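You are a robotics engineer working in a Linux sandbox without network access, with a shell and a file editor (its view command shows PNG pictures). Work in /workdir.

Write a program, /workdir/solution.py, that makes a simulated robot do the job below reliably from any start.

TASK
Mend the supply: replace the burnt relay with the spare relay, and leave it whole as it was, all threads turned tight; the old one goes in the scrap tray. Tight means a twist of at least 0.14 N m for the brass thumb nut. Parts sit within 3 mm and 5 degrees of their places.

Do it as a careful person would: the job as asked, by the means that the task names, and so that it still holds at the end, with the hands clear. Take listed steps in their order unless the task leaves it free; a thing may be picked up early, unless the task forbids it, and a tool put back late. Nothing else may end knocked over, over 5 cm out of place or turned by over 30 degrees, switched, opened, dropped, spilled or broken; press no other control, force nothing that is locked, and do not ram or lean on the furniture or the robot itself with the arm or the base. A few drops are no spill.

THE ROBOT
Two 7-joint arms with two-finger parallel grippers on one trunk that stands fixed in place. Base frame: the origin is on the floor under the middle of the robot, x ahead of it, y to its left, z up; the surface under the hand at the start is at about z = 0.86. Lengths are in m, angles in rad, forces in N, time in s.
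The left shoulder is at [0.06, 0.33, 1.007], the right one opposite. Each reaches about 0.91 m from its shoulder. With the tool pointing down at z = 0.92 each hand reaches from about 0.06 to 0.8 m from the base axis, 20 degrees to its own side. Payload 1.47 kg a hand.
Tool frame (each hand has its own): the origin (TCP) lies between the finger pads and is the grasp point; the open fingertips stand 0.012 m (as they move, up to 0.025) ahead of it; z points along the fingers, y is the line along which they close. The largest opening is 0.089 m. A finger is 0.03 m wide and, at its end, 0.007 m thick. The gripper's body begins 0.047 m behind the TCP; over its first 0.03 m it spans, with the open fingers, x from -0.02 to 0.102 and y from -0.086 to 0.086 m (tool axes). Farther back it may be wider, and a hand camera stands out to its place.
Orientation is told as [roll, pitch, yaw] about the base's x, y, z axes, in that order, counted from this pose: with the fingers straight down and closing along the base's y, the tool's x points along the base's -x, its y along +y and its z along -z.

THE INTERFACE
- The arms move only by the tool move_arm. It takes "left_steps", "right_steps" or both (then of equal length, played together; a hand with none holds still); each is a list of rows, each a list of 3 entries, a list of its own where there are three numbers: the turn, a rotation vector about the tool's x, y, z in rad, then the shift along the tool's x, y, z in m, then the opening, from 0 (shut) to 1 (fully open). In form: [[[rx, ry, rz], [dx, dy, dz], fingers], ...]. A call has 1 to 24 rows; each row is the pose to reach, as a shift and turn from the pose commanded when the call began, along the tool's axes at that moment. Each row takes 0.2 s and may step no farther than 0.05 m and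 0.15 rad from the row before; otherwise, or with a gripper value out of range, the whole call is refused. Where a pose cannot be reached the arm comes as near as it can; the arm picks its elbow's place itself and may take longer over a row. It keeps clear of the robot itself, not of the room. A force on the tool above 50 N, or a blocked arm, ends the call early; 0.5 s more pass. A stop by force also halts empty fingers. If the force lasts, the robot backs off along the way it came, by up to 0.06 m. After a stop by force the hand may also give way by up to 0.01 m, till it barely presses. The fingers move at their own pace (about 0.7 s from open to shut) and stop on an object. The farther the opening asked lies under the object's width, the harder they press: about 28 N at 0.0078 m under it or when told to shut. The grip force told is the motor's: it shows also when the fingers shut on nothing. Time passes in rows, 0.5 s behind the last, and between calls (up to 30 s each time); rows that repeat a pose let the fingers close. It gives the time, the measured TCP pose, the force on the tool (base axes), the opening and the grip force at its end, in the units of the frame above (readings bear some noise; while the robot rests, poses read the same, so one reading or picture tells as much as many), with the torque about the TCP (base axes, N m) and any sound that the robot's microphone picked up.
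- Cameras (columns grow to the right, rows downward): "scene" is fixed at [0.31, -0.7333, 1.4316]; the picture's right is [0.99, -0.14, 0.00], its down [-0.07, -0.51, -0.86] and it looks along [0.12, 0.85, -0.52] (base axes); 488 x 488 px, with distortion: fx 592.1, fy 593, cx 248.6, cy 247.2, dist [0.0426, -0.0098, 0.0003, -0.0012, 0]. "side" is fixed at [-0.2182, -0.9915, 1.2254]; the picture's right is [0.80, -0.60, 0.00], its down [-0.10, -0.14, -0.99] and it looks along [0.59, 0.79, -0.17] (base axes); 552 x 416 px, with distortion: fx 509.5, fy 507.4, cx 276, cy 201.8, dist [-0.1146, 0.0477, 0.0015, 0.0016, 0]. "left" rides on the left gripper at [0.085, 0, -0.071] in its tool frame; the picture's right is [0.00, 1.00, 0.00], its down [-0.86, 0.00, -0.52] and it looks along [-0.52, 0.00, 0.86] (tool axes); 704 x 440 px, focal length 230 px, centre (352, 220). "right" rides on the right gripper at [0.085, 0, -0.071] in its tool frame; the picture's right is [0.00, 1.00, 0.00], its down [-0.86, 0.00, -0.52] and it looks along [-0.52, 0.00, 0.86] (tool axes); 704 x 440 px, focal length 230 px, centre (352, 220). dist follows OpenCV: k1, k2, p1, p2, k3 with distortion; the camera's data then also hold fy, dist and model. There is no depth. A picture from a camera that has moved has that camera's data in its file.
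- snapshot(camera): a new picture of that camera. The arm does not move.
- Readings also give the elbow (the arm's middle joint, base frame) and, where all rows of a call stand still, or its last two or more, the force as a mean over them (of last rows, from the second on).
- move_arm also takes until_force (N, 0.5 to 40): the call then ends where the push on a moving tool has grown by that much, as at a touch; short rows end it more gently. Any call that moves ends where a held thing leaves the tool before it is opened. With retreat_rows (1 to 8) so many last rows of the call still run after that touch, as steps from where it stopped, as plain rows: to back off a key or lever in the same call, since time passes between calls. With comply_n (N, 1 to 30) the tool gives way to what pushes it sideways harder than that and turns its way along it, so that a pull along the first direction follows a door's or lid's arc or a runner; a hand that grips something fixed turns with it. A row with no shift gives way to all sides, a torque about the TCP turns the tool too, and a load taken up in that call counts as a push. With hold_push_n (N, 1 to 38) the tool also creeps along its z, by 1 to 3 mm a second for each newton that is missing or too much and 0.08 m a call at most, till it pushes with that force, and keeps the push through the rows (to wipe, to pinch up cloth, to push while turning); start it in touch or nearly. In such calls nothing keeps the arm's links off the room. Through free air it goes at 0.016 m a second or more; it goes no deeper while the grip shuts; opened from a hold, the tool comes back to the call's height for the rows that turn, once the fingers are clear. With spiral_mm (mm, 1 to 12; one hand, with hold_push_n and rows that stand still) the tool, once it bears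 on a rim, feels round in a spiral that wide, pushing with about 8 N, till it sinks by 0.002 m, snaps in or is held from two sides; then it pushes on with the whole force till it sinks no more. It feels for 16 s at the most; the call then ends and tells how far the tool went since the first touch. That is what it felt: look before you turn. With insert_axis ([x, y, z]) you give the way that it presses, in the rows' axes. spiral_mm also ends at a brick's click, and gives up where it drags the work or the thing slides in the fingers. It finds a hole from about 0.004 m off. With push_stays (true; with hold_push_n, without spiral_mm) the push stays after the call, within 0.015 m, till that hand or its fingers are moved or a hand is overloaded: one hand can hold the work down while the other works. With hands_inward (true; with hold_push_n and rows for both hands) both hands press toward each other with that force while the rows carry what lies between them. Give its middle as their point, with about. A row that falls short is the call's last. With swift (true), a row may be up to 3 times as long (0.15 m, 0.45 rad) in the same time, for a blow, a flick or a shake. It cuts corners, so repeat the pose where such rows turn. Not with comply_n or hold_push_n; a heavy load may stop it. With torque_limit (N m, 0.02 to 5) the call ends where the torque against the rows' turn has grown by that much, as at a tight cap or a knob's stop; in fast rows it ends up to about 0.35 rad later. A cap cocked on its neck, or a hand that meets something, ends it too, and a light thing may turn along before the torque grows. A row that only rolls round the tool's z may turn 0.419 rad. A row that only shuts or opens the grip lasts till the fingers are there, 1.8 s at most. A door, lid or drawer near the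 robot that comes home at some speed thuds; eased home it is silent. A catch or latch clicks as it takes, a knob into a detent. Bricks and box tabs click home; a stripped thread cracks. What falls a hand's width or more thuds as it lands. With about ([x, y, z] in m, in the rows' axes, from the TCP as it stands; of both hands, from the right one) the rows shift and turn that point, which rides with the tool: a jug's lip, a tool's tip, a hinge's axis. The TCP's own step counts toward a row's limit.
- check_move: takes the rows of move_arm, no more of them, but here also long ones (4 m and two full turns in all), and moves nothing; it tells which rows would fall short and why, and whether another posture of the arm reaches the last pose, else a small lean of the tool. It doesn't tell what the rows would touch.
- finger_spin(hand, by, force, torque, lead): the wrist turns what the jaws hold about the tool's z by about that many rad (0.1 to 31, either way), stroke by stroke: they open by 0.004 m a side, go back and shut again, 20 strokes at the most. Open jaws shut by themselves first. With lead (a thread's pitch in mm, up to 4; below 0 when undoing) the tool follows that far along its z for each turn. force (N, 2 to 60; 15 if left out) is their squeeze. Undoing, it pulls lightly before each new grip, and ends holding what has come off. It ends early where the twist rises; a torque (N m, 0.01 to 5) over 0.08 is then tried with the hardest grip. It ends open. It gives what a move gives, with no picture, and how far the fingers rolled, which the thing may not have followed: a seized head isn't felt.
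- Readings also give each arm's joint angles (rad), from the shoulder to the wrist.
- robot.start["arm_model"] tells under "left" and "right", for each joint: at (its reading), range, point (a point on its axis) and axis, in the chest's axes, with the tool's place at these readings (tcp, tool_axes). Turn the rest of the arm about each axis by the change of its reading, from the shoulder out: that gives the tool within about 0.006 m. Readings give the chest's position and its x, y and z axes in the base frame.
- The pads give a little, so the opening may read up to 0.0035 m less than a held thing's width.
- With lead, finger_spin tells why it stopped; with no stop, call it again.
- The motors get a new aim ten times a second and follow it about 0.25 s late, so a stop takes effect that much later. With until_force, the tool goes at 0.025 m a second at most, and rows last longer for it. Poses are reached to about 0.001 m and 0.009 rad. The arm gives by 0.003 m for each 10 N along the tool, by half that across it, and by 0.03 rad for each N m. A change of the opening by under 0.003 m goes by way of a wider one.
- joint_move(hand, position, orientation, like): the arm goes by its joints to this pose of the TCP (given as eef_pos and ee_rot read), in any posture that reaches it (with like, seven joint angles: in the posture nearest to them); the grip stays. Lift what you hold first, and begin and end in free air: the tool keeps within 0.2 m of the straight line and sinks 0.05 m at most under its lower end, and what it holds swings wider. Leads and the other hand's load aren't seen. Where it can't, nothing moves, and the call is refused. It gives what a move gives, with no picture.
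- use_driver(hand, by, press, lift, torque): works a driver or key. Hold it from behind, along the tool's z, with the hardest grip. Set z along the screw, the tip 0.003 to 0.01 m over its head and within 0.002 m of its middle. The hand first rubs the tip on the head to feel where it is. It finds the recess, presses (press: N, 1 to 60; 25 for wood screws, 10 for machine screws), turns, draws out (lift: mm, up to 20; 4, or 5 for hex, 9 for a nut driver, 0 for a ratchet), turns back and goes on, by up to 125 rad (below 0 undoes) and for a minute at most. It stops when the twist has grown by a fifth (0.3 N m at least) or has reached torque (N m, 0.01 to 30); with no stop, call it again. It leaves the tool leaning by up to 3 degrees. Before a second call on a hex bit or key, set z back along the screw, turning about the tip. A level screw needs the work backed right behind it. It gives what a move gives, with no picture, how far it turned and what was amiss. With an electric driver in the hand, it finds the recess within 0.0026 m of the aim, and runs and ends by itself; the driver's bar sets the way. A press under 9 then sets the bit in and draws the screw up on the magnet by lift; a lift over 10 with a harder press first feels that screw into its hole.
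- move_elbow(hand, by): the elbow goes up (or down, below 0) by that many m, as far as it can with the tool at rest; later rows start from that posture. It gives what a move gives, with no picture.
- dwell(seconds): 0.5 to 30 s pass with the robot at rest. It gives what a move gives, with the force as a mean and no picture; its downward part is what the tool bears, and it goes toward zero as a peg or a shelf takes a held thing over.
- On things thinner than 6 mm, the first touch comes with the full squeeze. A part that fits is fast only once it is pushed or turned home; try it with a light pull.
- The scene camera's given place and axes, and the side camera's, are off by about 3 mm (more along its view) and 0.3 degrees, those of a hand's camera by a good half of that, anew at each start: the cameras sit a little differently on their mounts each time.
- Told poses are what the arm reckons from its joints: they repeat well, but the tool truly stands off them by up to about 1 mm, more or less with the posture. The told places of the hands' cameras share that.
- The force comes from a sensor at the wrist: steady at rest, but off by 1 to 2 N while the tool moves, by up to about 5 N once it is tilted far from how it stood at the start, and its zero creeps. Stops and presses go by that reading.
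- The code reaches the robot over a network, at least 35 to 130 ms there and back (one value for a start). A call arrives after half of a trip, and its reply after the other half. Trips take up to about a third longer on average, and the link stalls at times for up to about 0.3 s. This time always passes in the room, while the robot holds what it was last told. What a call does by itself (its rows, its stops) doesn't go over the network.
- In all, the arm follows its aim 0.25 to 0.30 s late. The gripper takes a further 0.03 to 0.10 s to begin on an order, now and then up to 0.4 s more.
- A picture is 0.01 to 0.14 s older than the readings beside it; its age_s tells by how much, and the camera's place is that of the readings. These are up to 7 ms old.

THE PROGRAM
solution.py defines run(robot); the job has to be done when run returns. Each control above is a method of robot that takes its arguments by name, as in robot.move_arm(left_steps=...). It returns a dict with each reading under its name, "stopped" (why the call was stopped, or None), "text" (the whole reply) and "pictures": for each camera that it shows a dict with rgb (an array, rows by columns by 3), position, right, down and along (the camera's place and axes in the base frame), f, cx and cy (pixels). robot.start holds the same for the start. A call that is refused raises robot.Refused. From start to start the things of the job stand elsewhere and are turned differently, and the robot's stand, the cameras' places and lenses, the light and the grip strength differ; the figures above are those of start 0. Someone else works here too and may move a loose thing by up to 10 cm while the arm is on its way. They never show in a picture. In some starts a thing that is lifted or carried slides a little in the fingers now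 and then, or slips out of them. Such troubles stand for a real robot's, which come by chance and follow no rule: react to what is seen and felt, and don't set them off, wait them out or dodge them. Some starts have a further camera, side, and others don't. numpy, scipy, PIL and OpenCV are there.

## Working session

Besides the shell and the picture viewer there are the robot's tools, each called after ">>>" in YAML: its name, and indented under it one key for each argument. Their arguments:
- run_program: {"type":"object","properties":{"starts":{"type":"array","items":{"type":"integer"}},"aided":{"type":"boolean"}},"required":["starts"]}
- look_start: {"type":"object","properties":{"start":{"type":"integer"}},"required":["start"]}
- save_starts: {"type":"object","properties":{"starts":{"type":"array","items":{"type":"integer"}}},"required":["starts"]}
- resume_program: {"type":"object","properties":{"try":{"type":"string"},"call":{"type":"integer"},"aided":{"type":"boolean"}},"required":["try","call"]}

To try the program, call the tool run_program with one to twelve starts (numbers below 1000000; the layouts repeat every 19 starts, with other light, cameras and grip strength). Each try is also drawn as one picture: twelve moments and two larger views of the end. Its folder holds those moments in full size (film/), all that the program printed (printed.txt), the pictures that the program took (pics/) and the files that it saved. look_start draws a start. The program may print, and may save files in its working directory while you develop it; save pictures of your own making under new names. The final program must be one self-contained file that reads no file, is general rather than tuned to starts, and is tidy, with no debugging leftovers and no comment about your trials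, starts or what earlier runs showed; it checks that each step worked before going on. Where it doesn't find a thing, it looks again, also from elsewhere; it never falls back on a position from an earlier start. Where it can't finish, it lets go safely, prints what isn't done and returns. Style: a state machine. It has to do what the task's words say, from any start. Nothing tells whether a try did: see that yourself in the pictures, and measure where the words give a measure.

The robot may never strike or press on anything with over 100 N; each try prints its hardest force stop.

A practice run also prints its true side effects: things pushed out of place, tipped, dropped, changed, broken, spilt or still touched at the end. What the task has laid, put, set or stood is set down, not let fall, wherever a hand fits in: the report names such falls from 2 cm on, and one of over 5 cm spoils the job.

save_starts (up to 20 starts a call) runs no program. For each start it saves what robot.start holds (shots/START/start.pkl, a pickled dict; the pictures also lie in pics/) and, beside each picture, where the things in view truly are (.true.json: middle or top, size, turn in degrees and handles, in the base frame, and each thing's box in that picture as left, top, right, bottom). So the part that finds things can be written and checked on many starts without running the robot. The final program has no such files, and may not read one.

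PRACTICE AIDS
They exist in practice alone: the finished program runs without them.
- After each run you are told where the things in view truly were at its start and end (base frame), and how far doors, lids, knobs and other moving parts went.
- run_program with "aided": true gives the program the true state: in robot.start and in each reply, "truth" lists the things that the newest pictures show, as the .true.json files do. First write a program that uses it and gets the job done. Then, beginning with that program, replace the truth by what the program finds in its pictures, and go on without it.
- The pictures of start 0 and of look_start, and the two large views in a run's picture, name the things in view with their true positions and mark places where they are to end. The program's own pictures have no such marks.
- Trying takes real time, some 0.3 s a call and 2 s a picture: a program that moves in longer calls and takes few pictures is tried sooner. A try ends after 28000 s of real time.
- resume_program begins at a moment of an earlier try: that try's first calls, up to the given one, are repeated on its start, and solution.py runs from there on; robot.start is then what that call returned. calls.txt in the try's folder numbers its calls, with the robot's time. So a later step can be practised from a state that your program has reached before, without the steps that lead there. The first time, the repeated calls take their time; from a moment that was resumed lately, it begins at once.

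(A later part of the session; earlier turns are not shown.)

View /workdir/v/a.png

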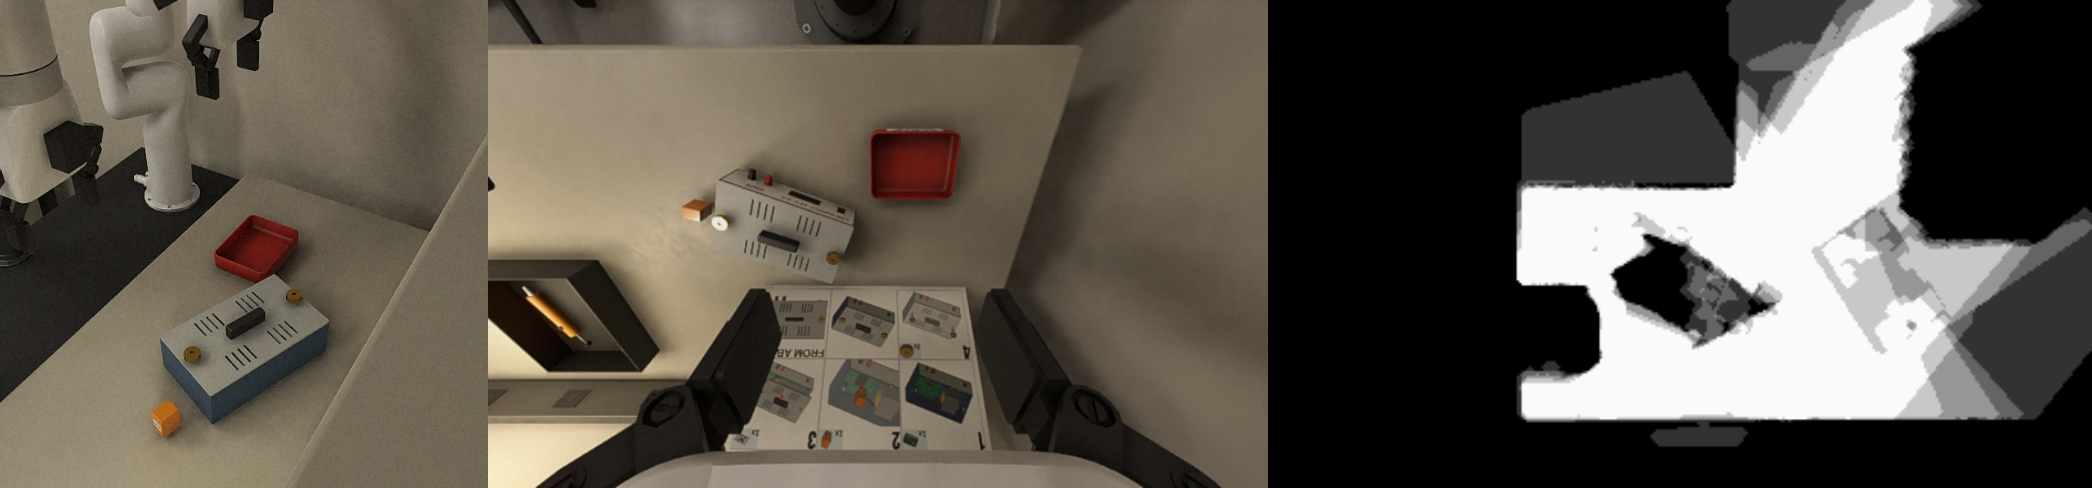

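```bash
cd /workdir && wc -l src/* && cat build.sh && cat src/a_base.py src/b_view.py
```

```text
  142 src/a_base.py
  127 src/b_view.py
  268 src/c_shape.py
  269 src/d_find.py
  271 src/e_arm.py
  192 src/f_parts.py
  464 src/g_bench.py
  422 src/h_job.py
 2155 total
#!/bin/bash
# [HOOK=dev/x.py] build.sh [final | TRY CALL]
cd /workdir
if [ "$1" = final ]; then cat src/*.py > solution.py; else cat src/*.py dev/wrap.py $HOOK > solution.py
  if [ -n "$2" ]; then echo "_RESUME = '$(cat runs/$1/state_$2.txt)'" >> solution.py; fi
fi
python3 -c "import ast;ast.parse(open('solution.py').read())" && python3 -c "import solution" && wc -l solution.py
"""Replace the burnt relay of a bench supply with the spare one.

The job runs as a state machine over what is known of the parts (see Job).  Each
part is found by fitting a model of its edges to the pictures.  It is looked at
again just before it is gripped or set down, and every step is checked by sight
or touch before the next one begins.
"""
import copy
import math
from collections import Counter, namedtuple
from contextlib import suppress
from enum import Enum, auto
from itertools import combinations, product

import cv2
import numpy as np
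from scipy import ndimage
from scipy.optimize import least_squares
from scipy.signal import detrend
from scipy.spatial.transform import Rotation

# ---------------------------------------------------------------------- sizes
# Lengths are in metres.  A part's frame has its origin in the middle of its
# underside, with z up and x along the supply's long side.

BENCH = 0.86                        # height of the bench top
CASE = (0.200, 0.120, 0.064)
WALL = 0.003
COVER = (0.200, 0.120, 0.003)
HANDLE = (0.060, 0.014, 0.020)
STUD_X, STUD_TOP = 0.086, 0.077     # the studs, in the case's frame
SOCKET = (0.036, 0.0, 0.0137)       # a relay that is plugged in, likewise
RELAY = (0.021, 0.028, 0.0415)      # with its pins
PINS = 0.0065                       # their length
PIN_ROWS, PIN_PITCH = (-0.0065, 0.0065), 0.0052
NUT_RADIUS, NUT_HEIGHT = 0.011, 0.013
COLLAR_RADIUS, COLLAR = 0.0065, 0.004   # the nut's narrow lower end
PITCH = 0.0008
TRAY = (0.129, 0.099, 0.030)
TRAY_FLOOR = 0.004

HANDS = ("right", "left")
SHOULDER = {"right": np.array([0.06, -0.33, 1.007]), "left": np.array([0.06, 0.33, 1.007])}
FULL_OPENING = 0.0888
DOWN = np.diag([-1.0, 1.0, -1.0, 1.0])      # the tool's axes at zero roll, pitch and yaw
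HALF_TURN = np.diag([-1.0, -1.0, 1.0, 1.0])


# ---------------------------------------------------------------------- poses

def pose(position=(0, 0, 0), turn=(0, 0, 0)):
    """A 4 x 4 pose from a position and a rotation vector."""
    matrix = np.eye(4)
    matrix[:3, :3] = Rotation.from_rotvec(turn).as_matrix()
    matrix[:3, 3] = position
    return matrix


def level(x, y, z, yaw=0.0):
    return pose((x, y, z), (0, 0, yaw))


def shifted(matrix, x=0.0, y=0.0, z=0.0):
    """The pose moved along the base's axes."""
    return pose((x, y, z)) @ matrix


def at_height(matrix, z):
    return shifted(matrix, z=z - matrix[2, 3])


def levelled(matrix, z):
    return level(matrix[0, 3], matrix[1, 3], z, yaw_of(matrix))


def either_way(matrix):
    """Both poses in which a part that is alike end for end fills a place."""
    return [matrix, matrix @ HALF_TURN]


def inverse(matrix):
    return np.linalg.inv(matrix)


def carry(matrix, points):
    """Points of a frame, told in the frame that holds it."""
    return np.asarray(points, float) @ matrix[:3, :3].T + matrix[:3, 3]


def raised(points, z):
    """Points of a level plane at this height."""
    return np.insert(points, 2, z, axis=-1)


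def turn_of(matrix):
    return Rotation.from_matrix(matrix[:3, :3]).as_rotvec()


def yaw_of(matrix):
    return math.atan2(-matrix[0, 1], matrix[1, 1])


def tilt_of(matrix):
    return math.acos(min(1.0, abs(matrix[2, 2])))


def heading(angle):
    return np.array([math.cos(angle), math.sin(angle)])


def wrap(angle, period=2 * math.pi):
    return (angle + period / 2) % period - period / 2


def apart(a, b):
    """The level distance between two poses."""
    return float(np.linalg.norm(a[:2, 3] - b[:2, 3]))


def block(size, x=0.0, y=0.0, z=0.0):
    """The low and the high corner of a box that stands at this place."""
    half = np.array([size[0] / 2, size[1] / 2, 0.0])
    return np.array([-half, half + (0, 0, size[2])]) + (x, y, z)


def corners(low, high):
    return np.array([(x, y, z) for x in (low[0], high[0]) for y in (low[1], high[1])
                     for z in (low[2], high[2])])


def entries(points, eye, blocks):
    """At what share of their way the lines from points to an eye enter each block, or nan."""
    sight = eye - points
    ends = (np.array(blocks)[:, :, None] - points) / np.where(sight == 0, 1e-9, sight)
    enter, leave = ends.min(1).max(2), ends.max(1).min(2)
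    return np.where(enter < leave, enter, np.nan)


def fingertip_lead(opening):
    """How far the fingertips stand ahead of the TCP; the fingers swing on links."""
    return math.sqrt(0.055 ** 2 - (opening / 2 - 0.0089) ** 2) - 0.030


# ------------------------------------------------------------------- pictures

class View:
    """A picture with its camera.  Its colours are scaled so that the bench is white."""

    def __init__(self, picture, mount=None, opening=None, tool=None):
        axes = np.column_stack([picture[key] for key in ("right", "down", "along")])
        told = pose(picture["position"], Rotation.from_matrix(axes).as_rotvec())
        self.camera = told if mount is None else told @ mount
        self.focal = np.array([picture["f"], picture.get("fy", picture["f"])])
        self.centre = np.array([picture["cx"], picture["cy"]]) - 0.5
        self.distortion = picture.get("dist")
        self.tool = tool
        self.things = []        # that may hide others, each as a pose and its blocks
        rgb = np.asarray(picture["rgb"], np.float32) / 255
        self.clear = np.ones(rgb.shape[:2], np.uint8)
        if tool is not None:
            self._mask_gripper(opening)
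        self.rgb = cv2.GaussianBlur(rgb / self._bench_colour(rgb), (0, 0), 0.6)
        self.slopes = [cv2.Sobel(self.rgb, cv2.CV_32F, 1 - k, k, scale=0.125) for k in (0, 1)]

    def _mask_gripper(self, opening):
        tip, inner = fingertip_lead(opening), opening / 2
        for side in (-1, 1):
            pad = corners((-0.016, inner - 0.001, tip + 0.001), (0.016, inner + 0.008, tip - 0.04))
            heel = corners((-0.016, inner + 0.005, tip - 0.035), (0.016, inner + 0.017, tip - 0.04))
            joint = corners((-0.018, inner + 0.003, tip - 0.037),
                            (0.018, inner + 0.023, tip - 0.064))
            root = corners((-0.018, 0.012, -0.075), (0.018, 0.056, -0.085))
            for hull in (np.vstack([pad, heel]), np.vstack([joint, root])):
                self.mask(carry(self.tool, hull * (1, side, 1)))
        self.clear[int(0.88 * len(self.clear)):] = 0

    def mask(self, points):
        """Leave out what lies behind the convex body with these corners."""
        outline = cv2.convexHull(np.round(self.project(points)).astype(np.int32))
        cv2.fillConvexPoly(self.clear, outline, 0)
        cv2.polylines(self.clear, [outline], True, 0, 2)

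    def without(self, points):
        """A copy in which such a body is left out."""
        view = copy.copy(self)
        view.clear = self.clear.copy()
        view.mask(points)
        return view

    def among(self, things):
        view = copy.copy(self)
        view.things = things
        return view

    def hides(self, points):
        hidden = np.zeros(len(points), bool)
        for where, blocks in self.things:
            eye, *local = carry(inverse(where), np.vstack([self.camera[:3, 3], points]))
            hidden |= (entries(np.array(local), eye, blocks) > 0).any(0)
        return hidden

    def _bench_colour(self, rgb):
        """The commonest bright colour where the bench should be."""
        pixels = self.project(raised(Grid((0.35, -0.5), (0.75, 0.35), 0.006).points, BENCH))
        pixels = pixels[self.sees(pixels)]
        colours = sample(rgb, pixels) if len(pixels) > 300 else rgb[self.clear > 0]
        brightness = colours.sum(1)
        colours = colours[brightness >= 0.6 * np.percentile(brightness, 85)]
        return np.maximum(np.median(colours, 0), 0.05).astype(np.float32)

    def project(self, points):
        """Pixels of points; those behind the camera come to lie far outside the picture."""
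        local = carry(inverse(self.camera), points)
        ahead = local[..., 2:] > 1e-3
        plane = np.where(ahead, local[..., :2] / np.where(ahead, local[..., 2:], 1.0), 9.0)
        plane = np.clip(plane, -9.0, 9.0)
        if self.distortion is not None:
            k1, k2, p1, p2, k3 = self.distortion
            x, y = plane[..., 0], plane[..., 1]
            r2 = x * x + y * y
            gain = 1 + r2 * (k1 + r2 * (k2 + r2 * k3))
            bent = np.stack([x * gain + 2 * p1 * x * y + p2 * (r2 + 2 * x * x),
                             y * gain + 2 * p2 * x * y + p1 * (r2 + 2 * y * y)], -1)
            plane = np.where(r2[..., None] < 1.0, bent, 9.0)
        return plane * self.focal + self.centre

    def sees(self, pixels):
        rows, columns = self.clear.shape
        u, v = np.round(pixels[..., 0]).astype(int), np.round(pixels[..., 1]).astype(int)
        inside = (u >= 2) & (u < columns - 2) & (v >= 2) & (v < rows - 2)
        return inside & (self.clear[np.clip(v, 0, rows - 1), np.clip(u, 0, columns - 1)] > 0)

    def slope(self, pixels, directions):
        """How fast the colour changes at these pixels, in these directions."""
        last = np.array(self.clear.shape[::-1]) - 1
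        u, v = np.moveaxis(np.clip(np.round(pixels), 0, last).astype(int), -1, 0)
        change = sum(self.slopes[k][v, u] * directions[..., k, None] for k in (0, 1))
        return change * self.clear[v, u, None]

    def from_above(self, grid, z):
        """The picture laid onto a level plane, and where on it the picture holds."""
        pixels = self.project(raised(grid.points, z)).astype(np.float32)
        return cv2.remap(self.rgb, pixels, None, cv2.INTER_LINEAR), self.sees(pixels)

    def pixel_size(self, point):
        return float(np.linalg.norm(point - self.camera[:3, 3]) / self.focal[0])


class Grid:
    """Square cells over a level rectangle; rows run along x and columns along y."""

    def __init__(self, low, high, step):
        self.low, self.step = np.array(low, float), step
        axes = [np.arange(a, b, step) for a, b in zip(low, high)]
        self.points = np.stack(np.meshgrid(*axes, indexing="ij"), -1)
        self.shape = self.points.shape[:2]

    def read(self, values, points):
        """The values of the cells at these points, and zero outside the grid."""
        cells = (np.moveaxis(np.asarray(points)[..., :2] - self.low, -1, 0)) / self.step
        return ndimage.map_coordinates(values.astype(np.float32), cells, order=1)


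def sample(image, pixels):
    """The colours at any array of pixels, interpolated."""
    where = [pixels[..., 1], pixels[..., 0]]
    return np.stack([ndimage.map_coordinates(image[..., k], where, order=1, mode="nearest")
                     for k in range(image.shape[2])], -1)
```

```bash
cd /workdir && cat src/c_shape.py src/d_find.py
```

```text
# ---------------------------------------------------------------- edge models

# How the colour changes from a part's edge outward.  An edge may have up to three such tones.
BRIGHTER = np.array([0.58, 0.58, 0.58])
BLUER = np.array([-0.65, -0.15, 0.80])
WARMER = np.array([0.85, 0.10, -0.50])
LESS_BLUE = np.array([0.45, 0.00, -0.90])
GREENER = np.array([-0.40, 0.80, 0.40])
GLARING = -0.6 * BRIGHTER
EITHER_SHADE = np.resize([BRIGHTER, -BRIGHTER], (3, 3))
UP = np.array([0.0, 0.0, 1.0])

# A point on an edge: its tangent, the normals of the two faces that meet there, the way
# out of the part, the change of colour that way, and its weight where both faces show.
Edge = namedtuple("Edge", "point tangent face_a face_b outward tone crease")
# A pose, the share of its edges that the picture bears out, how many edge points are in
# sight, and how far the place may be off in its least certain level direction.
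Fit = namedtuple("Fit", "pose support seen doubt")


def contrast(change, tones):
    """How well changes of colour agree with the ones that are looked for."""
    return np.max([np.einsum("...c,...c", change, tones[..., k, :]) for k in range(3)], axis=0)


def rectangle(size, x=0.0, y=0.0):
    return np.array([(1, -1), (1, 1), (-1, 1), (-1, -1)]) * size[:2] / 2 + (x, y)


def circle(radius, count):
    angles = np.arange(count) * 2 * math.pi / count
    return radius * np.stack([np.cos(angles), np.sin(angles)], -1)


def spread(start, end, spacing):
    count = max(1, round(float(np.linalg.norm(end - start)) / spacing))
    return [start + (end - start) * (k + 1) / (count + 1) for k in range(count)]


def ring(outline, z, spacing, tone, crease=0.0, facing=UP):
    """The edges round a level face: counter-clockwise for a solid, clockwise for a hole."""
    outline = raised(outline, z)
    edges = []
    for start, end in zip(outline, np.roll(outline, -1, 0)):
        tangent = (end - start) / np.linalg.norm(end - start)
        side = np.cross(tangent, UP)
        edges += [Edge(point, tangent, facing, side, side, tone, crease)
                  for point in spread(start, end, spacing)]
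    return edges


def bore(radius, z, facing):
    """The rim of a dark round hole."""
    rim = ring(circle(radius, 12)[::-1], z, 1.0, -BRIGHTER, 1.5, facing)
    return [edge._replace(face_b=facing) for edge in rim]


def prism(outline, low, high, spacing, tone, crease=0.0):
    edges = ring(outline, high, spacing, tone, crease)
    edges += ring(outline, low, spacing, tone, crease, -UP)
    sides = [edge.outward for edge in ring(outline, low, 1.0, tone)]
    for k, corner in enumerate(outline):
        edges += [Edge(point, UP, sides[k - 1], sides[k], sides[k - 1] + sides[k], tone, crease)
                  for point in spread(np.append(corner, low), np.append(corner, high), spacing)]
    return edges


class Shape:
    """A part's edges, its middle, the corners on which it may rest, and blocks that hide edges.

    The creases of a shaded one show only because its faces catch the light differently.
    """

    def __init__(self, edges, height, corners=None, blocks=None, round_=False, shaded=False):
        edges = [edge._replace(tone=np.resize(edge.tone, (3, 3))) for edge in edges]
        self.edges = Edge(*map(np.array, zip(*edges)))
        self.centre = np.array([0.0, 0.0, height])
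        self.corners = np.vstack([self.edges.point, np.zeros(3)]) if corners is None else corners
        self.blocks, self.round, self.shaded = blocks, round_, shaded
        self.radius = float(np.linalg.norm(self.edges.point - self.centre, axis=1).max())

    def bottom(self, where):
        return float(carry(where, self.corners)[:, 2].min())

    def lie(self, quarters, spin):
        """How it rests on the origin when spun about its axis and then tipped toward -x."""
        turned = pose(turn=(0, -quarters * math.pi / 2, 0)) @ level(0, 0, 0, spin)
        return shifted(turned, *-carry(turned, self.centre)[:2], -self.bottom(turned))

    def settled(self, where):
        """A fitted pose without its small errors of tilt and height, if the part lies flat."""
        middle, (x, y, z) = carry(where, self.centre), where[:3, 2]
        if self.round:
            quarters = 2 * math.atan2(math.hypot(x, y), z) / math.pi
            where = level(0, 0, 0, math.atan2(-y, -x)) @ self.lie(quarters, 0.0)
        up = where[2, :3]
        if np.linalg.norm(up - np.round(up)) * self.radius < 0.002:
            where = where @ pose(turn=np.cross(np.round(up), up))
        where = shifted(where, *(middle - carry(where, self.centre)))
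        sunk = BENCH - self.bottom(where)
        return shifted(where, z=sunk) if abs(sunk) < 0.003 else where

    def moved(self, where, shift, turn):
        """The pose shifted, and turned about the part's middle, by the base's axes."""
        if self.round:
            turn = turn - (turn @ where[:3, 2]) * where[:3, 2]
        middle = carry(where, self.centre)
        return pose(middle + shift, turn) @ shifted(where, *-middle)

    def outline(self, view, where):
        """The edges in sight: points, pixels, outward normals, tones and weights."""
        edges = self.edges
        eye = carry(inverse(where), view.camera[:3, 3])
        front_a, front_b = ((face * (eye - edges.point)).sum(1) > 0
                            for face in (edges.face_a, edges.face_b))
        weight = np.where(front_a & front_b, edges.crease, 1.0 * (front_a | front_b))
        tones = np.where((front_a & front_b & self.shaded)[:, None, None], EITHER_SHADE, edges.tone)
        if self.blocks:     # a mere outline does not show in front of the part's own body either
            enter = entries(edges.point, eye, self.blocks)
            weight[(enter > np.where(edges.crease > 0, 0.0, -np.inf)).any(0)] = 0
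        weight[view.hides(carry(where, edges.point))] = 0
        pixels, ahead, outside = (view.project(carry(where, edges.point + 1e-4 * step))
                                  for step in (0, edges.tangent, edges.outward))
        normals = (ahead - pixels)[:, ::-1] * (1, -1)
        normals *= np.sign((normals * (outside - pixels)).sum(1))[:, None]
        normals /= np.linalg.norm(normals, axis=1)[:, None] + 1e-12
        keep = (weight > 0) & view.sees(pixels) & view.sees(pixels + 1.5 * normals)
        return edges.point[keep], pixels[keep], normals[keep], tones[keep], weight[keep]

    def match(self, view, where, reach):
        """For each edge point the picture's own edge, within reach (pixels) across it."""
        points, pixels, normals, tones, weight = self.outline(view, where)
        steps = np.arange(-reach - 1.0, reach + 1.01, 0.5)
        across = pixels[:, None] + steps[:, None] * normals[:, None]
        along = (normals[:, ::-1] * (1, -1))[:, None]
        colours = sum(sample(view.rgb, across + k * along) for k in (-0.8, 0, 0.8)) / 3
        slope = contrast(colours[:, 2:] - colours[:, :-2], tones[:, None])
        slope /= colours.mean((1, 2))[:, None] + 0.25
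        before, middle, after = slope[:, :-2], slope[:, 1:-1], slope[:, 2:]
        peaks = np.where((middle >= before) & (middle > after), middle, 0.0)
        best = np.argmax(peaks * np.exp(-0.5 * (steps[2:-2] / reach) ** 2), 1)
        before, middle, after, strength = (values[np.arange(len(best)), best]
                                           for values in (before, middle, after, peaks))
        fine = (after - before) / np.maximum(2 * middle - before - after, 1e-6) / 4
        offset = steps[2:-2][best] + np.clip(fine, -0.5, 0.5)
        trust = np.clip((strength - 0.015) / 0.03, 0, 1)
        return points, pixels + offset[:, None] * normals, normals, weight, trust, offset

    def judge(self, views, where):
        borne, seen, firmness = 0.0, 1e-9, np.zeros((2, 2))
        for view in views:
            points, _, normals, weight, trust, offset = self.match(view, where, 2.5)
            good = weight * trust * np.clip(2 - np.abs(offset) / 0.8, 0, 1)
            points = carry(where, points)
            gain = np.stack([((view.project(points + step) - view.project(points)) * normals).sum(1)
                             for step in 1e-3 * np.eye(3)[:2]], -1) / 1e-3
            borne, seen = borne + good.sum(), seen + weight.sum()
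            firmness += gain.T @ (gain * good[:, None])
        doubt = 1 / math.sqrt(max(np.linalg.eigvalsh(firmness)[0], 1.0))
        return Fit(where, borne / seen, seen, doubt)

    def misfit(self, view, matches, where):
        """The weighted distances (pixels) of the model's edges from their matches."""
        points, found, normals, weight, trust, _ = matches
        error = ((view.project(carry(where, points)) - found) * normals).sum(1)
        return np.sqrt(weight * trust * 0.5 * np.log1p(error * error / 0.5)) * np.sign(error)

    def fit(self, views, where, play):
        """Refine a pose.  play is how far it may be off, along and about the base's axes."""
        change = np.zeros(6)

        def changed(amount):
            return self.moved(where, *(amount * play).reshape(2, 3))

        def residuals(amount):
            trial = changed(amount)
            misfits = [self.misfit(view, match, trial) for view, match in zip(views, matches)]
            return np.concatenate(misfits + [amount])

        for reach in (3.0, 2.0, 1.5):
            matches = [self.match(view, changed(change), reach) for view in views]
            change = least_squares(residuals, change, method="lm", max_nfev=60).x
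        return self.judge(views, changed(change))

    def search(self, views, where, radius, swing):
        """The best pose on a grid of level shifts (up to radius) and turns (up to swing)."""
        step = 1.3 * min(view.pixel_size(where[:3, 3]) for view in views)
        line = np.arange(-round(radius / step), round(radius / step) + 1) * step
        shifts = np.array([(x, y, 0) for x, y in product(line, line)
                           if math.hypot(x, y) <= radius + step])
        turns = math.ceil(swing / min(0.12, 1.3 * step / self.radius))
        if self.round and tilt_of(where) < 0.1:
            swing = turns = 0
        best = (-np.inf, where)
        for turn in np.linspace(-swing, swing, 2 * turns + 1):
            turned, score, seen = self.moved(where, 0, turn * UP), 0.0, 5.0
            for view in views:
                points, _, normals, tones, weight = self.outline(view, turned)
                pixels = view.project(carry(turned, points) + shifts[:, None])
                score += np.tanh(contrast(view.slope(pixels, normals), tones) / 0.08) @ weight
                seen += weight.sum()
            k = int(np.argmax(score))
            if score[k] / seen > best[0]:
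                best = (score[k] / seen, shifted(turned, *shifts[k]))
        return best[1]


SLOTS = [rectangle(np.array([0.003, 0.028]), side * x, y)
         for side in (-1, 1) for x in (0.02, 0.03, 0.04, 0.05) for y in (-0.036, 0.036)]
COVER_SHAPE = Shape(
    [edge for slot in SLOTS for edge in ring(slot[::-1], COVER[2], 0.0056, -BRIGHTER, 0.3)],
    COVER[2], corners(*block(COVER)), [block(np.add(HANDLE, 0.002), z=COVER[2])])
HANDLE_SHAPE = Shape(
    prism(rectangle(np.array(HANDLE) - 0.001), 0.0045, 0.0223, 0.004, BRIGHTER), 0.013)
CASE_SHAPE = Shape(
    ring(rectangle(np.array(CASE)), CASE[2], 0.005, WARMER, 0.2)
    + ring(rectangle(np.array(CASE) - 2 * WALL)[::-1], CASE[2], 0.007, LESS_BLUE, 0.7), CASE[2])
SPARE_SHAPE, BURNT_SHAPE = (
    Shape(prism(rectangle(np.array(RELAY) - 0.0004), PINS, RELAY[2], 0.003, tones, 0.7), 0.024,
          shaded=True)
    for tones in ([BLUER, GLARING], [BRIGHTER, BLUER + GREENER, GLARING]))
NUT_SHAPE = Shape(
    prism(circle(NUT_RADIUS - 0.0002, 28), COLLAR, NUT_HEIGHT, 0.003, [BLUER, GLARING])
    + prism(circle(COLLAR_RADIUS, 16), 0.0, COLLAR, 0.003, [BLUER, GLARING])
    + bore(0.0025, NUT_HEIGHT, UP) + bore(0.0033, 0.0, -UP), 0.0075, round_=True,
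    blocks=[block((*np.abs(corner), 0.0084), z=0.0043) for corner in circle(0.0208, 20)[1:5]])
TRAY_SHAPE = Shape(     # its rim, but for the rounded corners
    [edge for edge in ring(rectangle(np.array(TRAY)), TRAY[2], 0.006, GREENER)
     if np.abs(edge.point[:2]).sum() < (TRAY[0] + TRAY[1]) / 2 - 0.012], TRAY[2])

# How far a pose may be off, along and about the base's axes.
ON_A_LEVEL = (0.01, 0.01, 1e-6, 1e-6, 1e-6, 0.2)
NEARLY_LEVEL = (0.01, 0.01, 0.003, 0.01, 0.01, 0.2)
ANY_WAY = (0.01, 0.01, 0.01, 0.2, 0.2, 0.2)


def calibrate(shape, views, where):
    """Where a hand's camera truly sits, from pictures of one part at several turns; or None."""
    play = np.array([0.003] * 3 + [0.006] * 3 + [0.01, 0.01, 0.003, 0.003, 0.05])

    def mount(amount):
        return pose(*(amount * play)[:6].reshape(2, 3))

    def apparent(view, amount):
        """Where the part seems to stand as long as the camera's told place is believed."""
        x, y, *turn = (amount * play)[6:]
        return view.camera @ inverse(view.camera @ mount(amount)) @ where @ pose((x, y, 0), turn)

    def residuals(amount):
        return np.concatenate([shape.misfit(view, match, apparent(view, amount))
                               for view, match in matches] + [amount])

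    def first_fit(view):
        guesses = (shape.search([view], shifted(where, z=z), 0.015, 0.06)
                   for z in np.linspace(-0.006, 0.006, 5))
        return max((shape.fit([view], guess, ANY_WAY) for guess in guesses),
                   key=lambda fit: fit.support)

    fits, amount = [first_fit(view) for view in views], np.zeros(len(play))
    for _ in range(3):
        matches = [(view, shape.match(view, fit.pose, 1.5))
                   for view, fit in zip(views, fits) if fit.support > 0.65 and fit.seen > 50]
        if len(matches) < 3:
            return None
        amount = least_squares(residuals, amount, method="lm").x
        fits = [shape.judge([view], apparent(view, amount)) for view in views]
    return mount(amount) if np.abs(amount[:6]).max() < 4 else None


# -------------------------------------------------------------- finding parts

AREA = ((0.15, -0.75), (0.95, 0.60))    # the part of the room that is searched
RELAY_BODY = block(np.subtract(RELAY, PINS * UP), z=PINS)


def hue(rgb):
    """Red less green and green less blue, each against the brightness."""
    total = rgb.sum(-1) / 3 + 0.08
    return (rgb[..., 0] - rgb[..., 1]) / total, (rgb[..., 1] - rgb[..., 2]) / total


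def is_orange(rgb):
    red, yellow = hue(rgb)
    least = np.clip(0.46 - 0.3 * rgb[..., 0], 0.0, 0.22)        # in strong light it looks yellow
    return (red > least) & (yellow > 0.22) & (red < 2.2 * yellow) & (rgb[..., 0] > 0.25)


def is_brass(rgb):
    red, yellow = hue(rgb)
    return (yellow > 0.25) & (red < 0.9 * yellow) & (red > -0.15)


def is_red(rgb):
    red, yellow = hue(rgb)
    return (red > 0.6) & (yellow < 0.3 * red)


def is_green(rgb):
    red, yellow = hue(rgb)
    return (red < -0.15) & (yellow > 0.05)


def is_case(rgb):
    red, yellow = hue(rgb)
    return (red < -0.12) & (red + yellow < -0.25) | is_green(rgb)


def is_dark(rgb):
    """Darker than what lies round it, and more than a thin line."""
    grey = rgb.mean(-1)
    return ndimage.binary_opening(grey < 0.75 * ndimage.grey_closing(grey, 21), iterations=2)


def is_scorched(rgb):
    red, yellow = hue(rgb)
    brown = (red > 0.04) & (yellow > -0.03) & (red > 0.4 * yellow) & (rgb[..., 2] < 0.45)
    return brown & ~is_red(rgb)


def patches(colour, height, least, most, closing=3):
    """A finder of the middles and long directions of a colour's patches, by their area in m^2."""
    def find(view, z):
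        grid = Grid(*AREA, 0.002)
        rgb, valid = view.from_above(grid, z + height)
        mask = cv2.morphologyEx((colour(rgb) & valid).astype(np.uint8), cv2.MORPH_CLOSE,
                                np.ones((closing, closing), np.uint8))
        found = []
        for outline in cv2.findContours(mask, cv2.RETR_EXTERNAL, cv2.CHAIN_APPROX_NONE)[0]:
            area = (cv2.contourArea(outline) + len(outline) / 2) * grid.step ** 2
            if least < area < most:
                box = cv2.boxPoints(cv2.minAreaRect(outline))[:, ::-1] * grid.step + grid.low
                side = max(box[1] - box[0], box[2] - box[1], key=np.linalg.norm)
                found.append((area, *box.mean(0), math.atan2(side[1], side[0])))
        return [patch[1:] for patch in sorted(found, reverse=True)[:8]]
    return find


def slot_patterns(view, z):
    """The places where the picture looks most like the cover's slots."""
    grid = Grid(*AREA, 0.002)
    rgb, valid = view.from_above(grid, z + COVER[2])
    grey = rgb.mean(2)
    closed = cv2.morphologyEx(grey, cv2.MORPH_CLOSE, np.ones((5, 5), np.uint8))
    lines = (np.minimum((closed - grey) / (closed + 0.15), 0.2) * valid).astype(np.float32)
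    patch = Grid((-0.11, -0.11), (0.111, 0.111), grid.step).points
    peaks = []
    for yaw in np.arange(0, math.pi, 0.05):
        x = np.abs(patch @ (math.cos(yaw), math.sin(yaw)))
        y = np.abs(patch @ (-math.sin(yaw), math.cos(yaw)))
        field = (x < 0.072) & (y > 0.018) & (y < 0.054)
        slots = (np.clip(1.25 - np.abs(wrap(x, 0.01)) / 0.002, 0, 1)
                 * (np.abs(x - 0.035) < 0.02) * (np.abs(y - 0.036) < 0.014))
        pattern = (slots - slots[field].mean()) * field
        score = cv2.filter2D(lines, -1, pattern.astype(np.float32))
        cell = np.unravel_index(np.argmax(score), score.shape)
        peaks.append((score[cell], *grid.points[cell], yaw))
    return [peak[1:] for peak in sorted(peaks, reverse=True)[:4]]


def pins_down(views, relay):
    """A relay's pose, turned end for end if that puts its pins where stripes are seen."""
    steps = np.linspace(-0.5, 0.5, 40)
    if abs(relay[2, 1]) < 0.7:      # lines along the two rows of pins
        stripes = 4
        lines = [[(x, stripes * PIN_PITCH * step) for step in steps] for x in PIN_ROWS]
    else:                           # the pins of a row hide one another: lines across its ends
        stripes = 1.5
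        lines = [[(x + stripes * PIN_PITCH * step, end * PIN_PITCH) for step in steps]
                 for x in PIN_ROWS for end in (-1.5, 1.5)]
    wave = np.exp(2j * math.pi * stripes * steps) * np.hanning(len(steps)) * 2 / len(steps)

    def evidence(where):
        total = -float(SPARE_SHAPE.bottom(where) < BENCH - 0.003)
        for view, line in product(views, carry(where, raised(lines, PINS / 2))):
            pixels = view.project(line)
            hidden = view.among(view.things + [(where, [RELAY_BODY])]).hides(line)
            sharp = math.dist(pixels[0], pixels[-1]) > 2.75 * stripes
            if sharp and view.sees(pixels).all() and not hidden.any():
                colours = sample(view.rgb, pixels)
                total += abs(detrend(colours[:, 2]) @ wave) / (colours.mean() + 0.1) - 0.03
        return total

    return max(relay, relay @ pose((0, 0, PINS + RELAY[2]), (math.pi, 0, 0)), key=evidence)


class Kind:
    """How a kind of part is found: by rough hints, and then by its edges."""

    def __init__(self, shape, hints, slack, swing, support, lies=()):
        self.shape, self.hints, self.slack, self.swing = shape, hints, slack, swing
        self.support, self.lies = support, [shape.lie(*lie) for lie in lies]

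    def near(self, view, where, radius, swing, play=ON_A_LEVEL):
        """The part close to where it is thought to be, or None."""
        fit = self.shape.fit([view], self.shape.search([view], where, radius, swing), play)
        enough = fit.seen > 0.15 * len(self.shape.edges.point)
        return fit if enough and fit.support > self.support else None

    def anywhere(self, view, z):
        """All that looks like the part standing at this height."""
        fits = (self.near(view, level(x, y, z, yaw), self.slack, self.swing)
                for x, y, yaw in self.hints(view, z))
        return [fit for fit in fits if fit]

    def agreed(self, views, z):
        """The places at which at least two of the pictures show the part, best first."""
        found = [(fit, k) for k, view in enumerate(views) for fit in self.anywhere(view, z)]
        found.sort(key=lambda entry: entry[0].doubt / entry[0].support ** 3)
        places = []
        for fit, _ in found:
            witnesses = {k for other, k in found if apart(other.pose, fit.pose) < 0.018}
            if len(witnesses) > 1 and all(apart(fit.pose, place) > 0.02 for place in places):
                places.append(fit.pose)
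        return places

    def spots(self, views):
        """The points in space at which the hints in several pictures meet, surest first."""
        rays, z = [], BENCH + 0.02
        for view in views:
            eye = view.camera[:3, 3]
            ways = [(x, y, z + self.shape.centre[2]) - eye for x, y, _ in self.hints(view, z)]
            rays += [(eye, np.eye(3) - np.outer(way, way) / (way @ way)) for way in ways]

        def crossing(bundle):
            firmness = sum(across for _, across in bundle)
            if np.linalg.eigvalsh(firmness)[0] < 0.015:
                return np.zeros(3)
            return np.linalg.solve(firmness, sum(across @ eye for eye, across in bundle))

        def passing(point):
            return [(eye, across) for eye, across in rays
                    if np.linalg.norm(across @ (point - eye)) < 0.7 * self.slack]

        spots = []
        bundles = [passing(crossing(pair)) for pair in combinations(rays, 2)]
        for bundle in sorted(bundles, key=len, reverse=True):
            spot = crossing(bundle) if len(bundle) > 1 else np.zeros(3)
            new = all(math.dist(spot, other) > 0.02 for other in spots)
            if new and -0.005 < spot[2] - BENCH < 0.105:
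                spots.append(spot)
        return spots

    def lying_at(self, views, spot):
        """The best fit to pictures from several sides, whichever way up the part lies, or None.

        The spot is often too high, since the top of a part shows its colour best.
        """
        closer = [other for other in self.spots(views) if math.dist(other, spot) < 0.03]
        spot = min(closer, key=lambda other: math.dist(other, spot), default=spot)
        heights = max(spot[2], BENCH + 0.008) - np.arange(-0.005, 0.7 * self.shape.radius, 0.005)
        guesses = [shifted(lie, *((*spot[:2], z) - carry(lie, self.shape.centre)))
                   for lie in self.lies for z in heights]
        guesses = [guess for guess in guesses if self.shape.bottom(guess) > BENCH - 0.006]
        return self.best_of(views, guesses, 0.7 * self.slack, math.pi)

    def best_of(self, views, guesses, radius, swing):
        def evidence(fit):
            return (fit.support - 0.4) * fit.seen

        shape = self.shape
        fits = [shape.fit(views, shape.search(views, guess, radius, swing), ANY_WAY)
                for guess in guesses]
        best = max((shape.fit(views, fit.pose, ANY_WAY) for fit in sorted(fits, key=evidence)[-4:]),
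                   key=evidence)
        enough = best.seen > 0.4 * len(shape.edges.point)
        return best if enough and best.support > self.support else None


# How a part may lie: by how many quarter turns it is tipped, and its spin before that.
RELAY_LIES = [(0, 0)] + [(tip / 3, spin * math.pi / 4) for tip in (1, 2, 3) for spin in range(4)]
NUT_LIES = [(tip / 2, 0) for tip in range(5)]
COVER_LIES = [(0, 0)] + [(tip / 4, spin * math.pi / 4) for tip in (1, 2) for spin in range(4)]

THE_COVER = Kind(COVER_SHAPE, slot_patterns, 0.006, 0.04, 0.6)
THE_HANDLE = Kind(HANDLE_SHAPE, patches(is_dark, 0.013, 5e-4, 4e-3), 0.01, 0.3, 0.6, COVER_LIES)
THE_CASE = Kind(CASE_SHAPE, patches(is_case, 0.055, 0.008, 0.05, 7), 0.03, 0.3, 0.6)
THE_TRAY = Kind(TRAY_SHAPE, patches(is_red, 0.025, 0.005, 0.03), 0.02, 0.25, 0.5)
THE_SPARE, THE_BURNT = (
    Kind(shape, patches(colour, 0.024, 2e-4, 3e-3), 0.012, math.pi / 2, 0.6, RELAY_LIES)
    for shape, colour in ((SPARE_SHAPE, is_orange), (BURNT_SHAPE, is_scorched)))
A_NUT = Kind(NUT_SHAPE, patches(is_brass, 0.0075, 5e-5, 1.2e-3), 0.01, 0.0, 0.5, NUT_LIES)


def by_slots(views, cover):
    """The cover's fit from its handle's pose, which tells little of the roll about the handle."""
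    pivot = pose(HANDLE_SHAPE.centre)
    guesses = [cover @ pivot @ pose(turn=(roll, 0, 0)) @ inverse(pivot)
               for roll in np.linspace(-0.6, 0.6, 17)]
    return THE_COVER.best_of(views, guesses, 0.003, 0.05)


class BenchMap:
    """Where the bench is bare, from all the pictures that it has been given."""

    def __init__(self):
        self.grid = Grid(*AREA, 0.004)
        self.votes = np.zeros(self.grid.shape)

    def add(self, view, supply, leftmost):
        """Count the smooth stretch of bench colour that lies round the supply."""
        rgb, valid = view.from_above(self.grid, BENCH)
        rgb = cv2.GaussianBlur(rgb, (0, 0), 0.7)
        red, yellow = hue(rgb)
        brightness = np.log(rgb.mean(2) + 0.05)
        slope = sum(np.hypot(*np.gradient(layer)) for layer in (brightness, yellow))
        plain = (valid & (np.abs(red) < 0.13) & (np.abs(yellow) < 0.2) & (slope < 0.05)
                 & (rgb.mean(2) > 0.35) & (self.grid.points[..., 1] < leftmost))
        labels, _ = ndimage.label(ndimage.binary_opening(plain, iterations=2))
        gaps = gap_to(supply, CASE, self.grid.points)
        front = carry(supply, corners(*block(CASE)))[:, 0].min()    # the floor shows only before it
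        beside = (gaps > 0.02) & (gaps < 0.1) & (self.grid.points[..., 0] > front)
        counts = np.bincount(labels[beside], minlength=labels.max() + 1)
        bench = (counts > 150) & (np.bincount(labels.ravel()) > 600)
        bench[0] = False
        self.votes += bench[labels]

    def strike(self, place):
        """Give up a place that turned out not to be bare."""
        self.votes[gap_to(place, (0.03, 0.03), self.grid.points) == 0] = -np.inf

    def room(self):
        """For each cell, how far it is to the nearest one that is not known to be bare."""
        bare = self.votes >= 2
        widths = bare.sum(1)
        front_edge = np.flatnonzero(widths[:widths.argmax()] < 0.3 * widths.max()).max(initial=0)
        bare[:front_edge + 1] = False
        return ndimage.distance_transform_edt(np.pad(bare, 1))[1:-1, 1:-1] * self.grid.step


def gap_to(where, size, points):
    """The level distance of points from a part's footprint."""
    yaw = yaw_of(where)
    axes = np.array([(math.cos(yaw), -math.sin(yaw)), (math.sin(yaw), math.cos(yaw))])
    local = (np.asarray(points)[..., :2] - where[:2, 3]) @ axes
    return np.linalg.norm(np.maximum(np.abs(local) - np.array(size[:2]) / 2, 0), axis=-1)
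```

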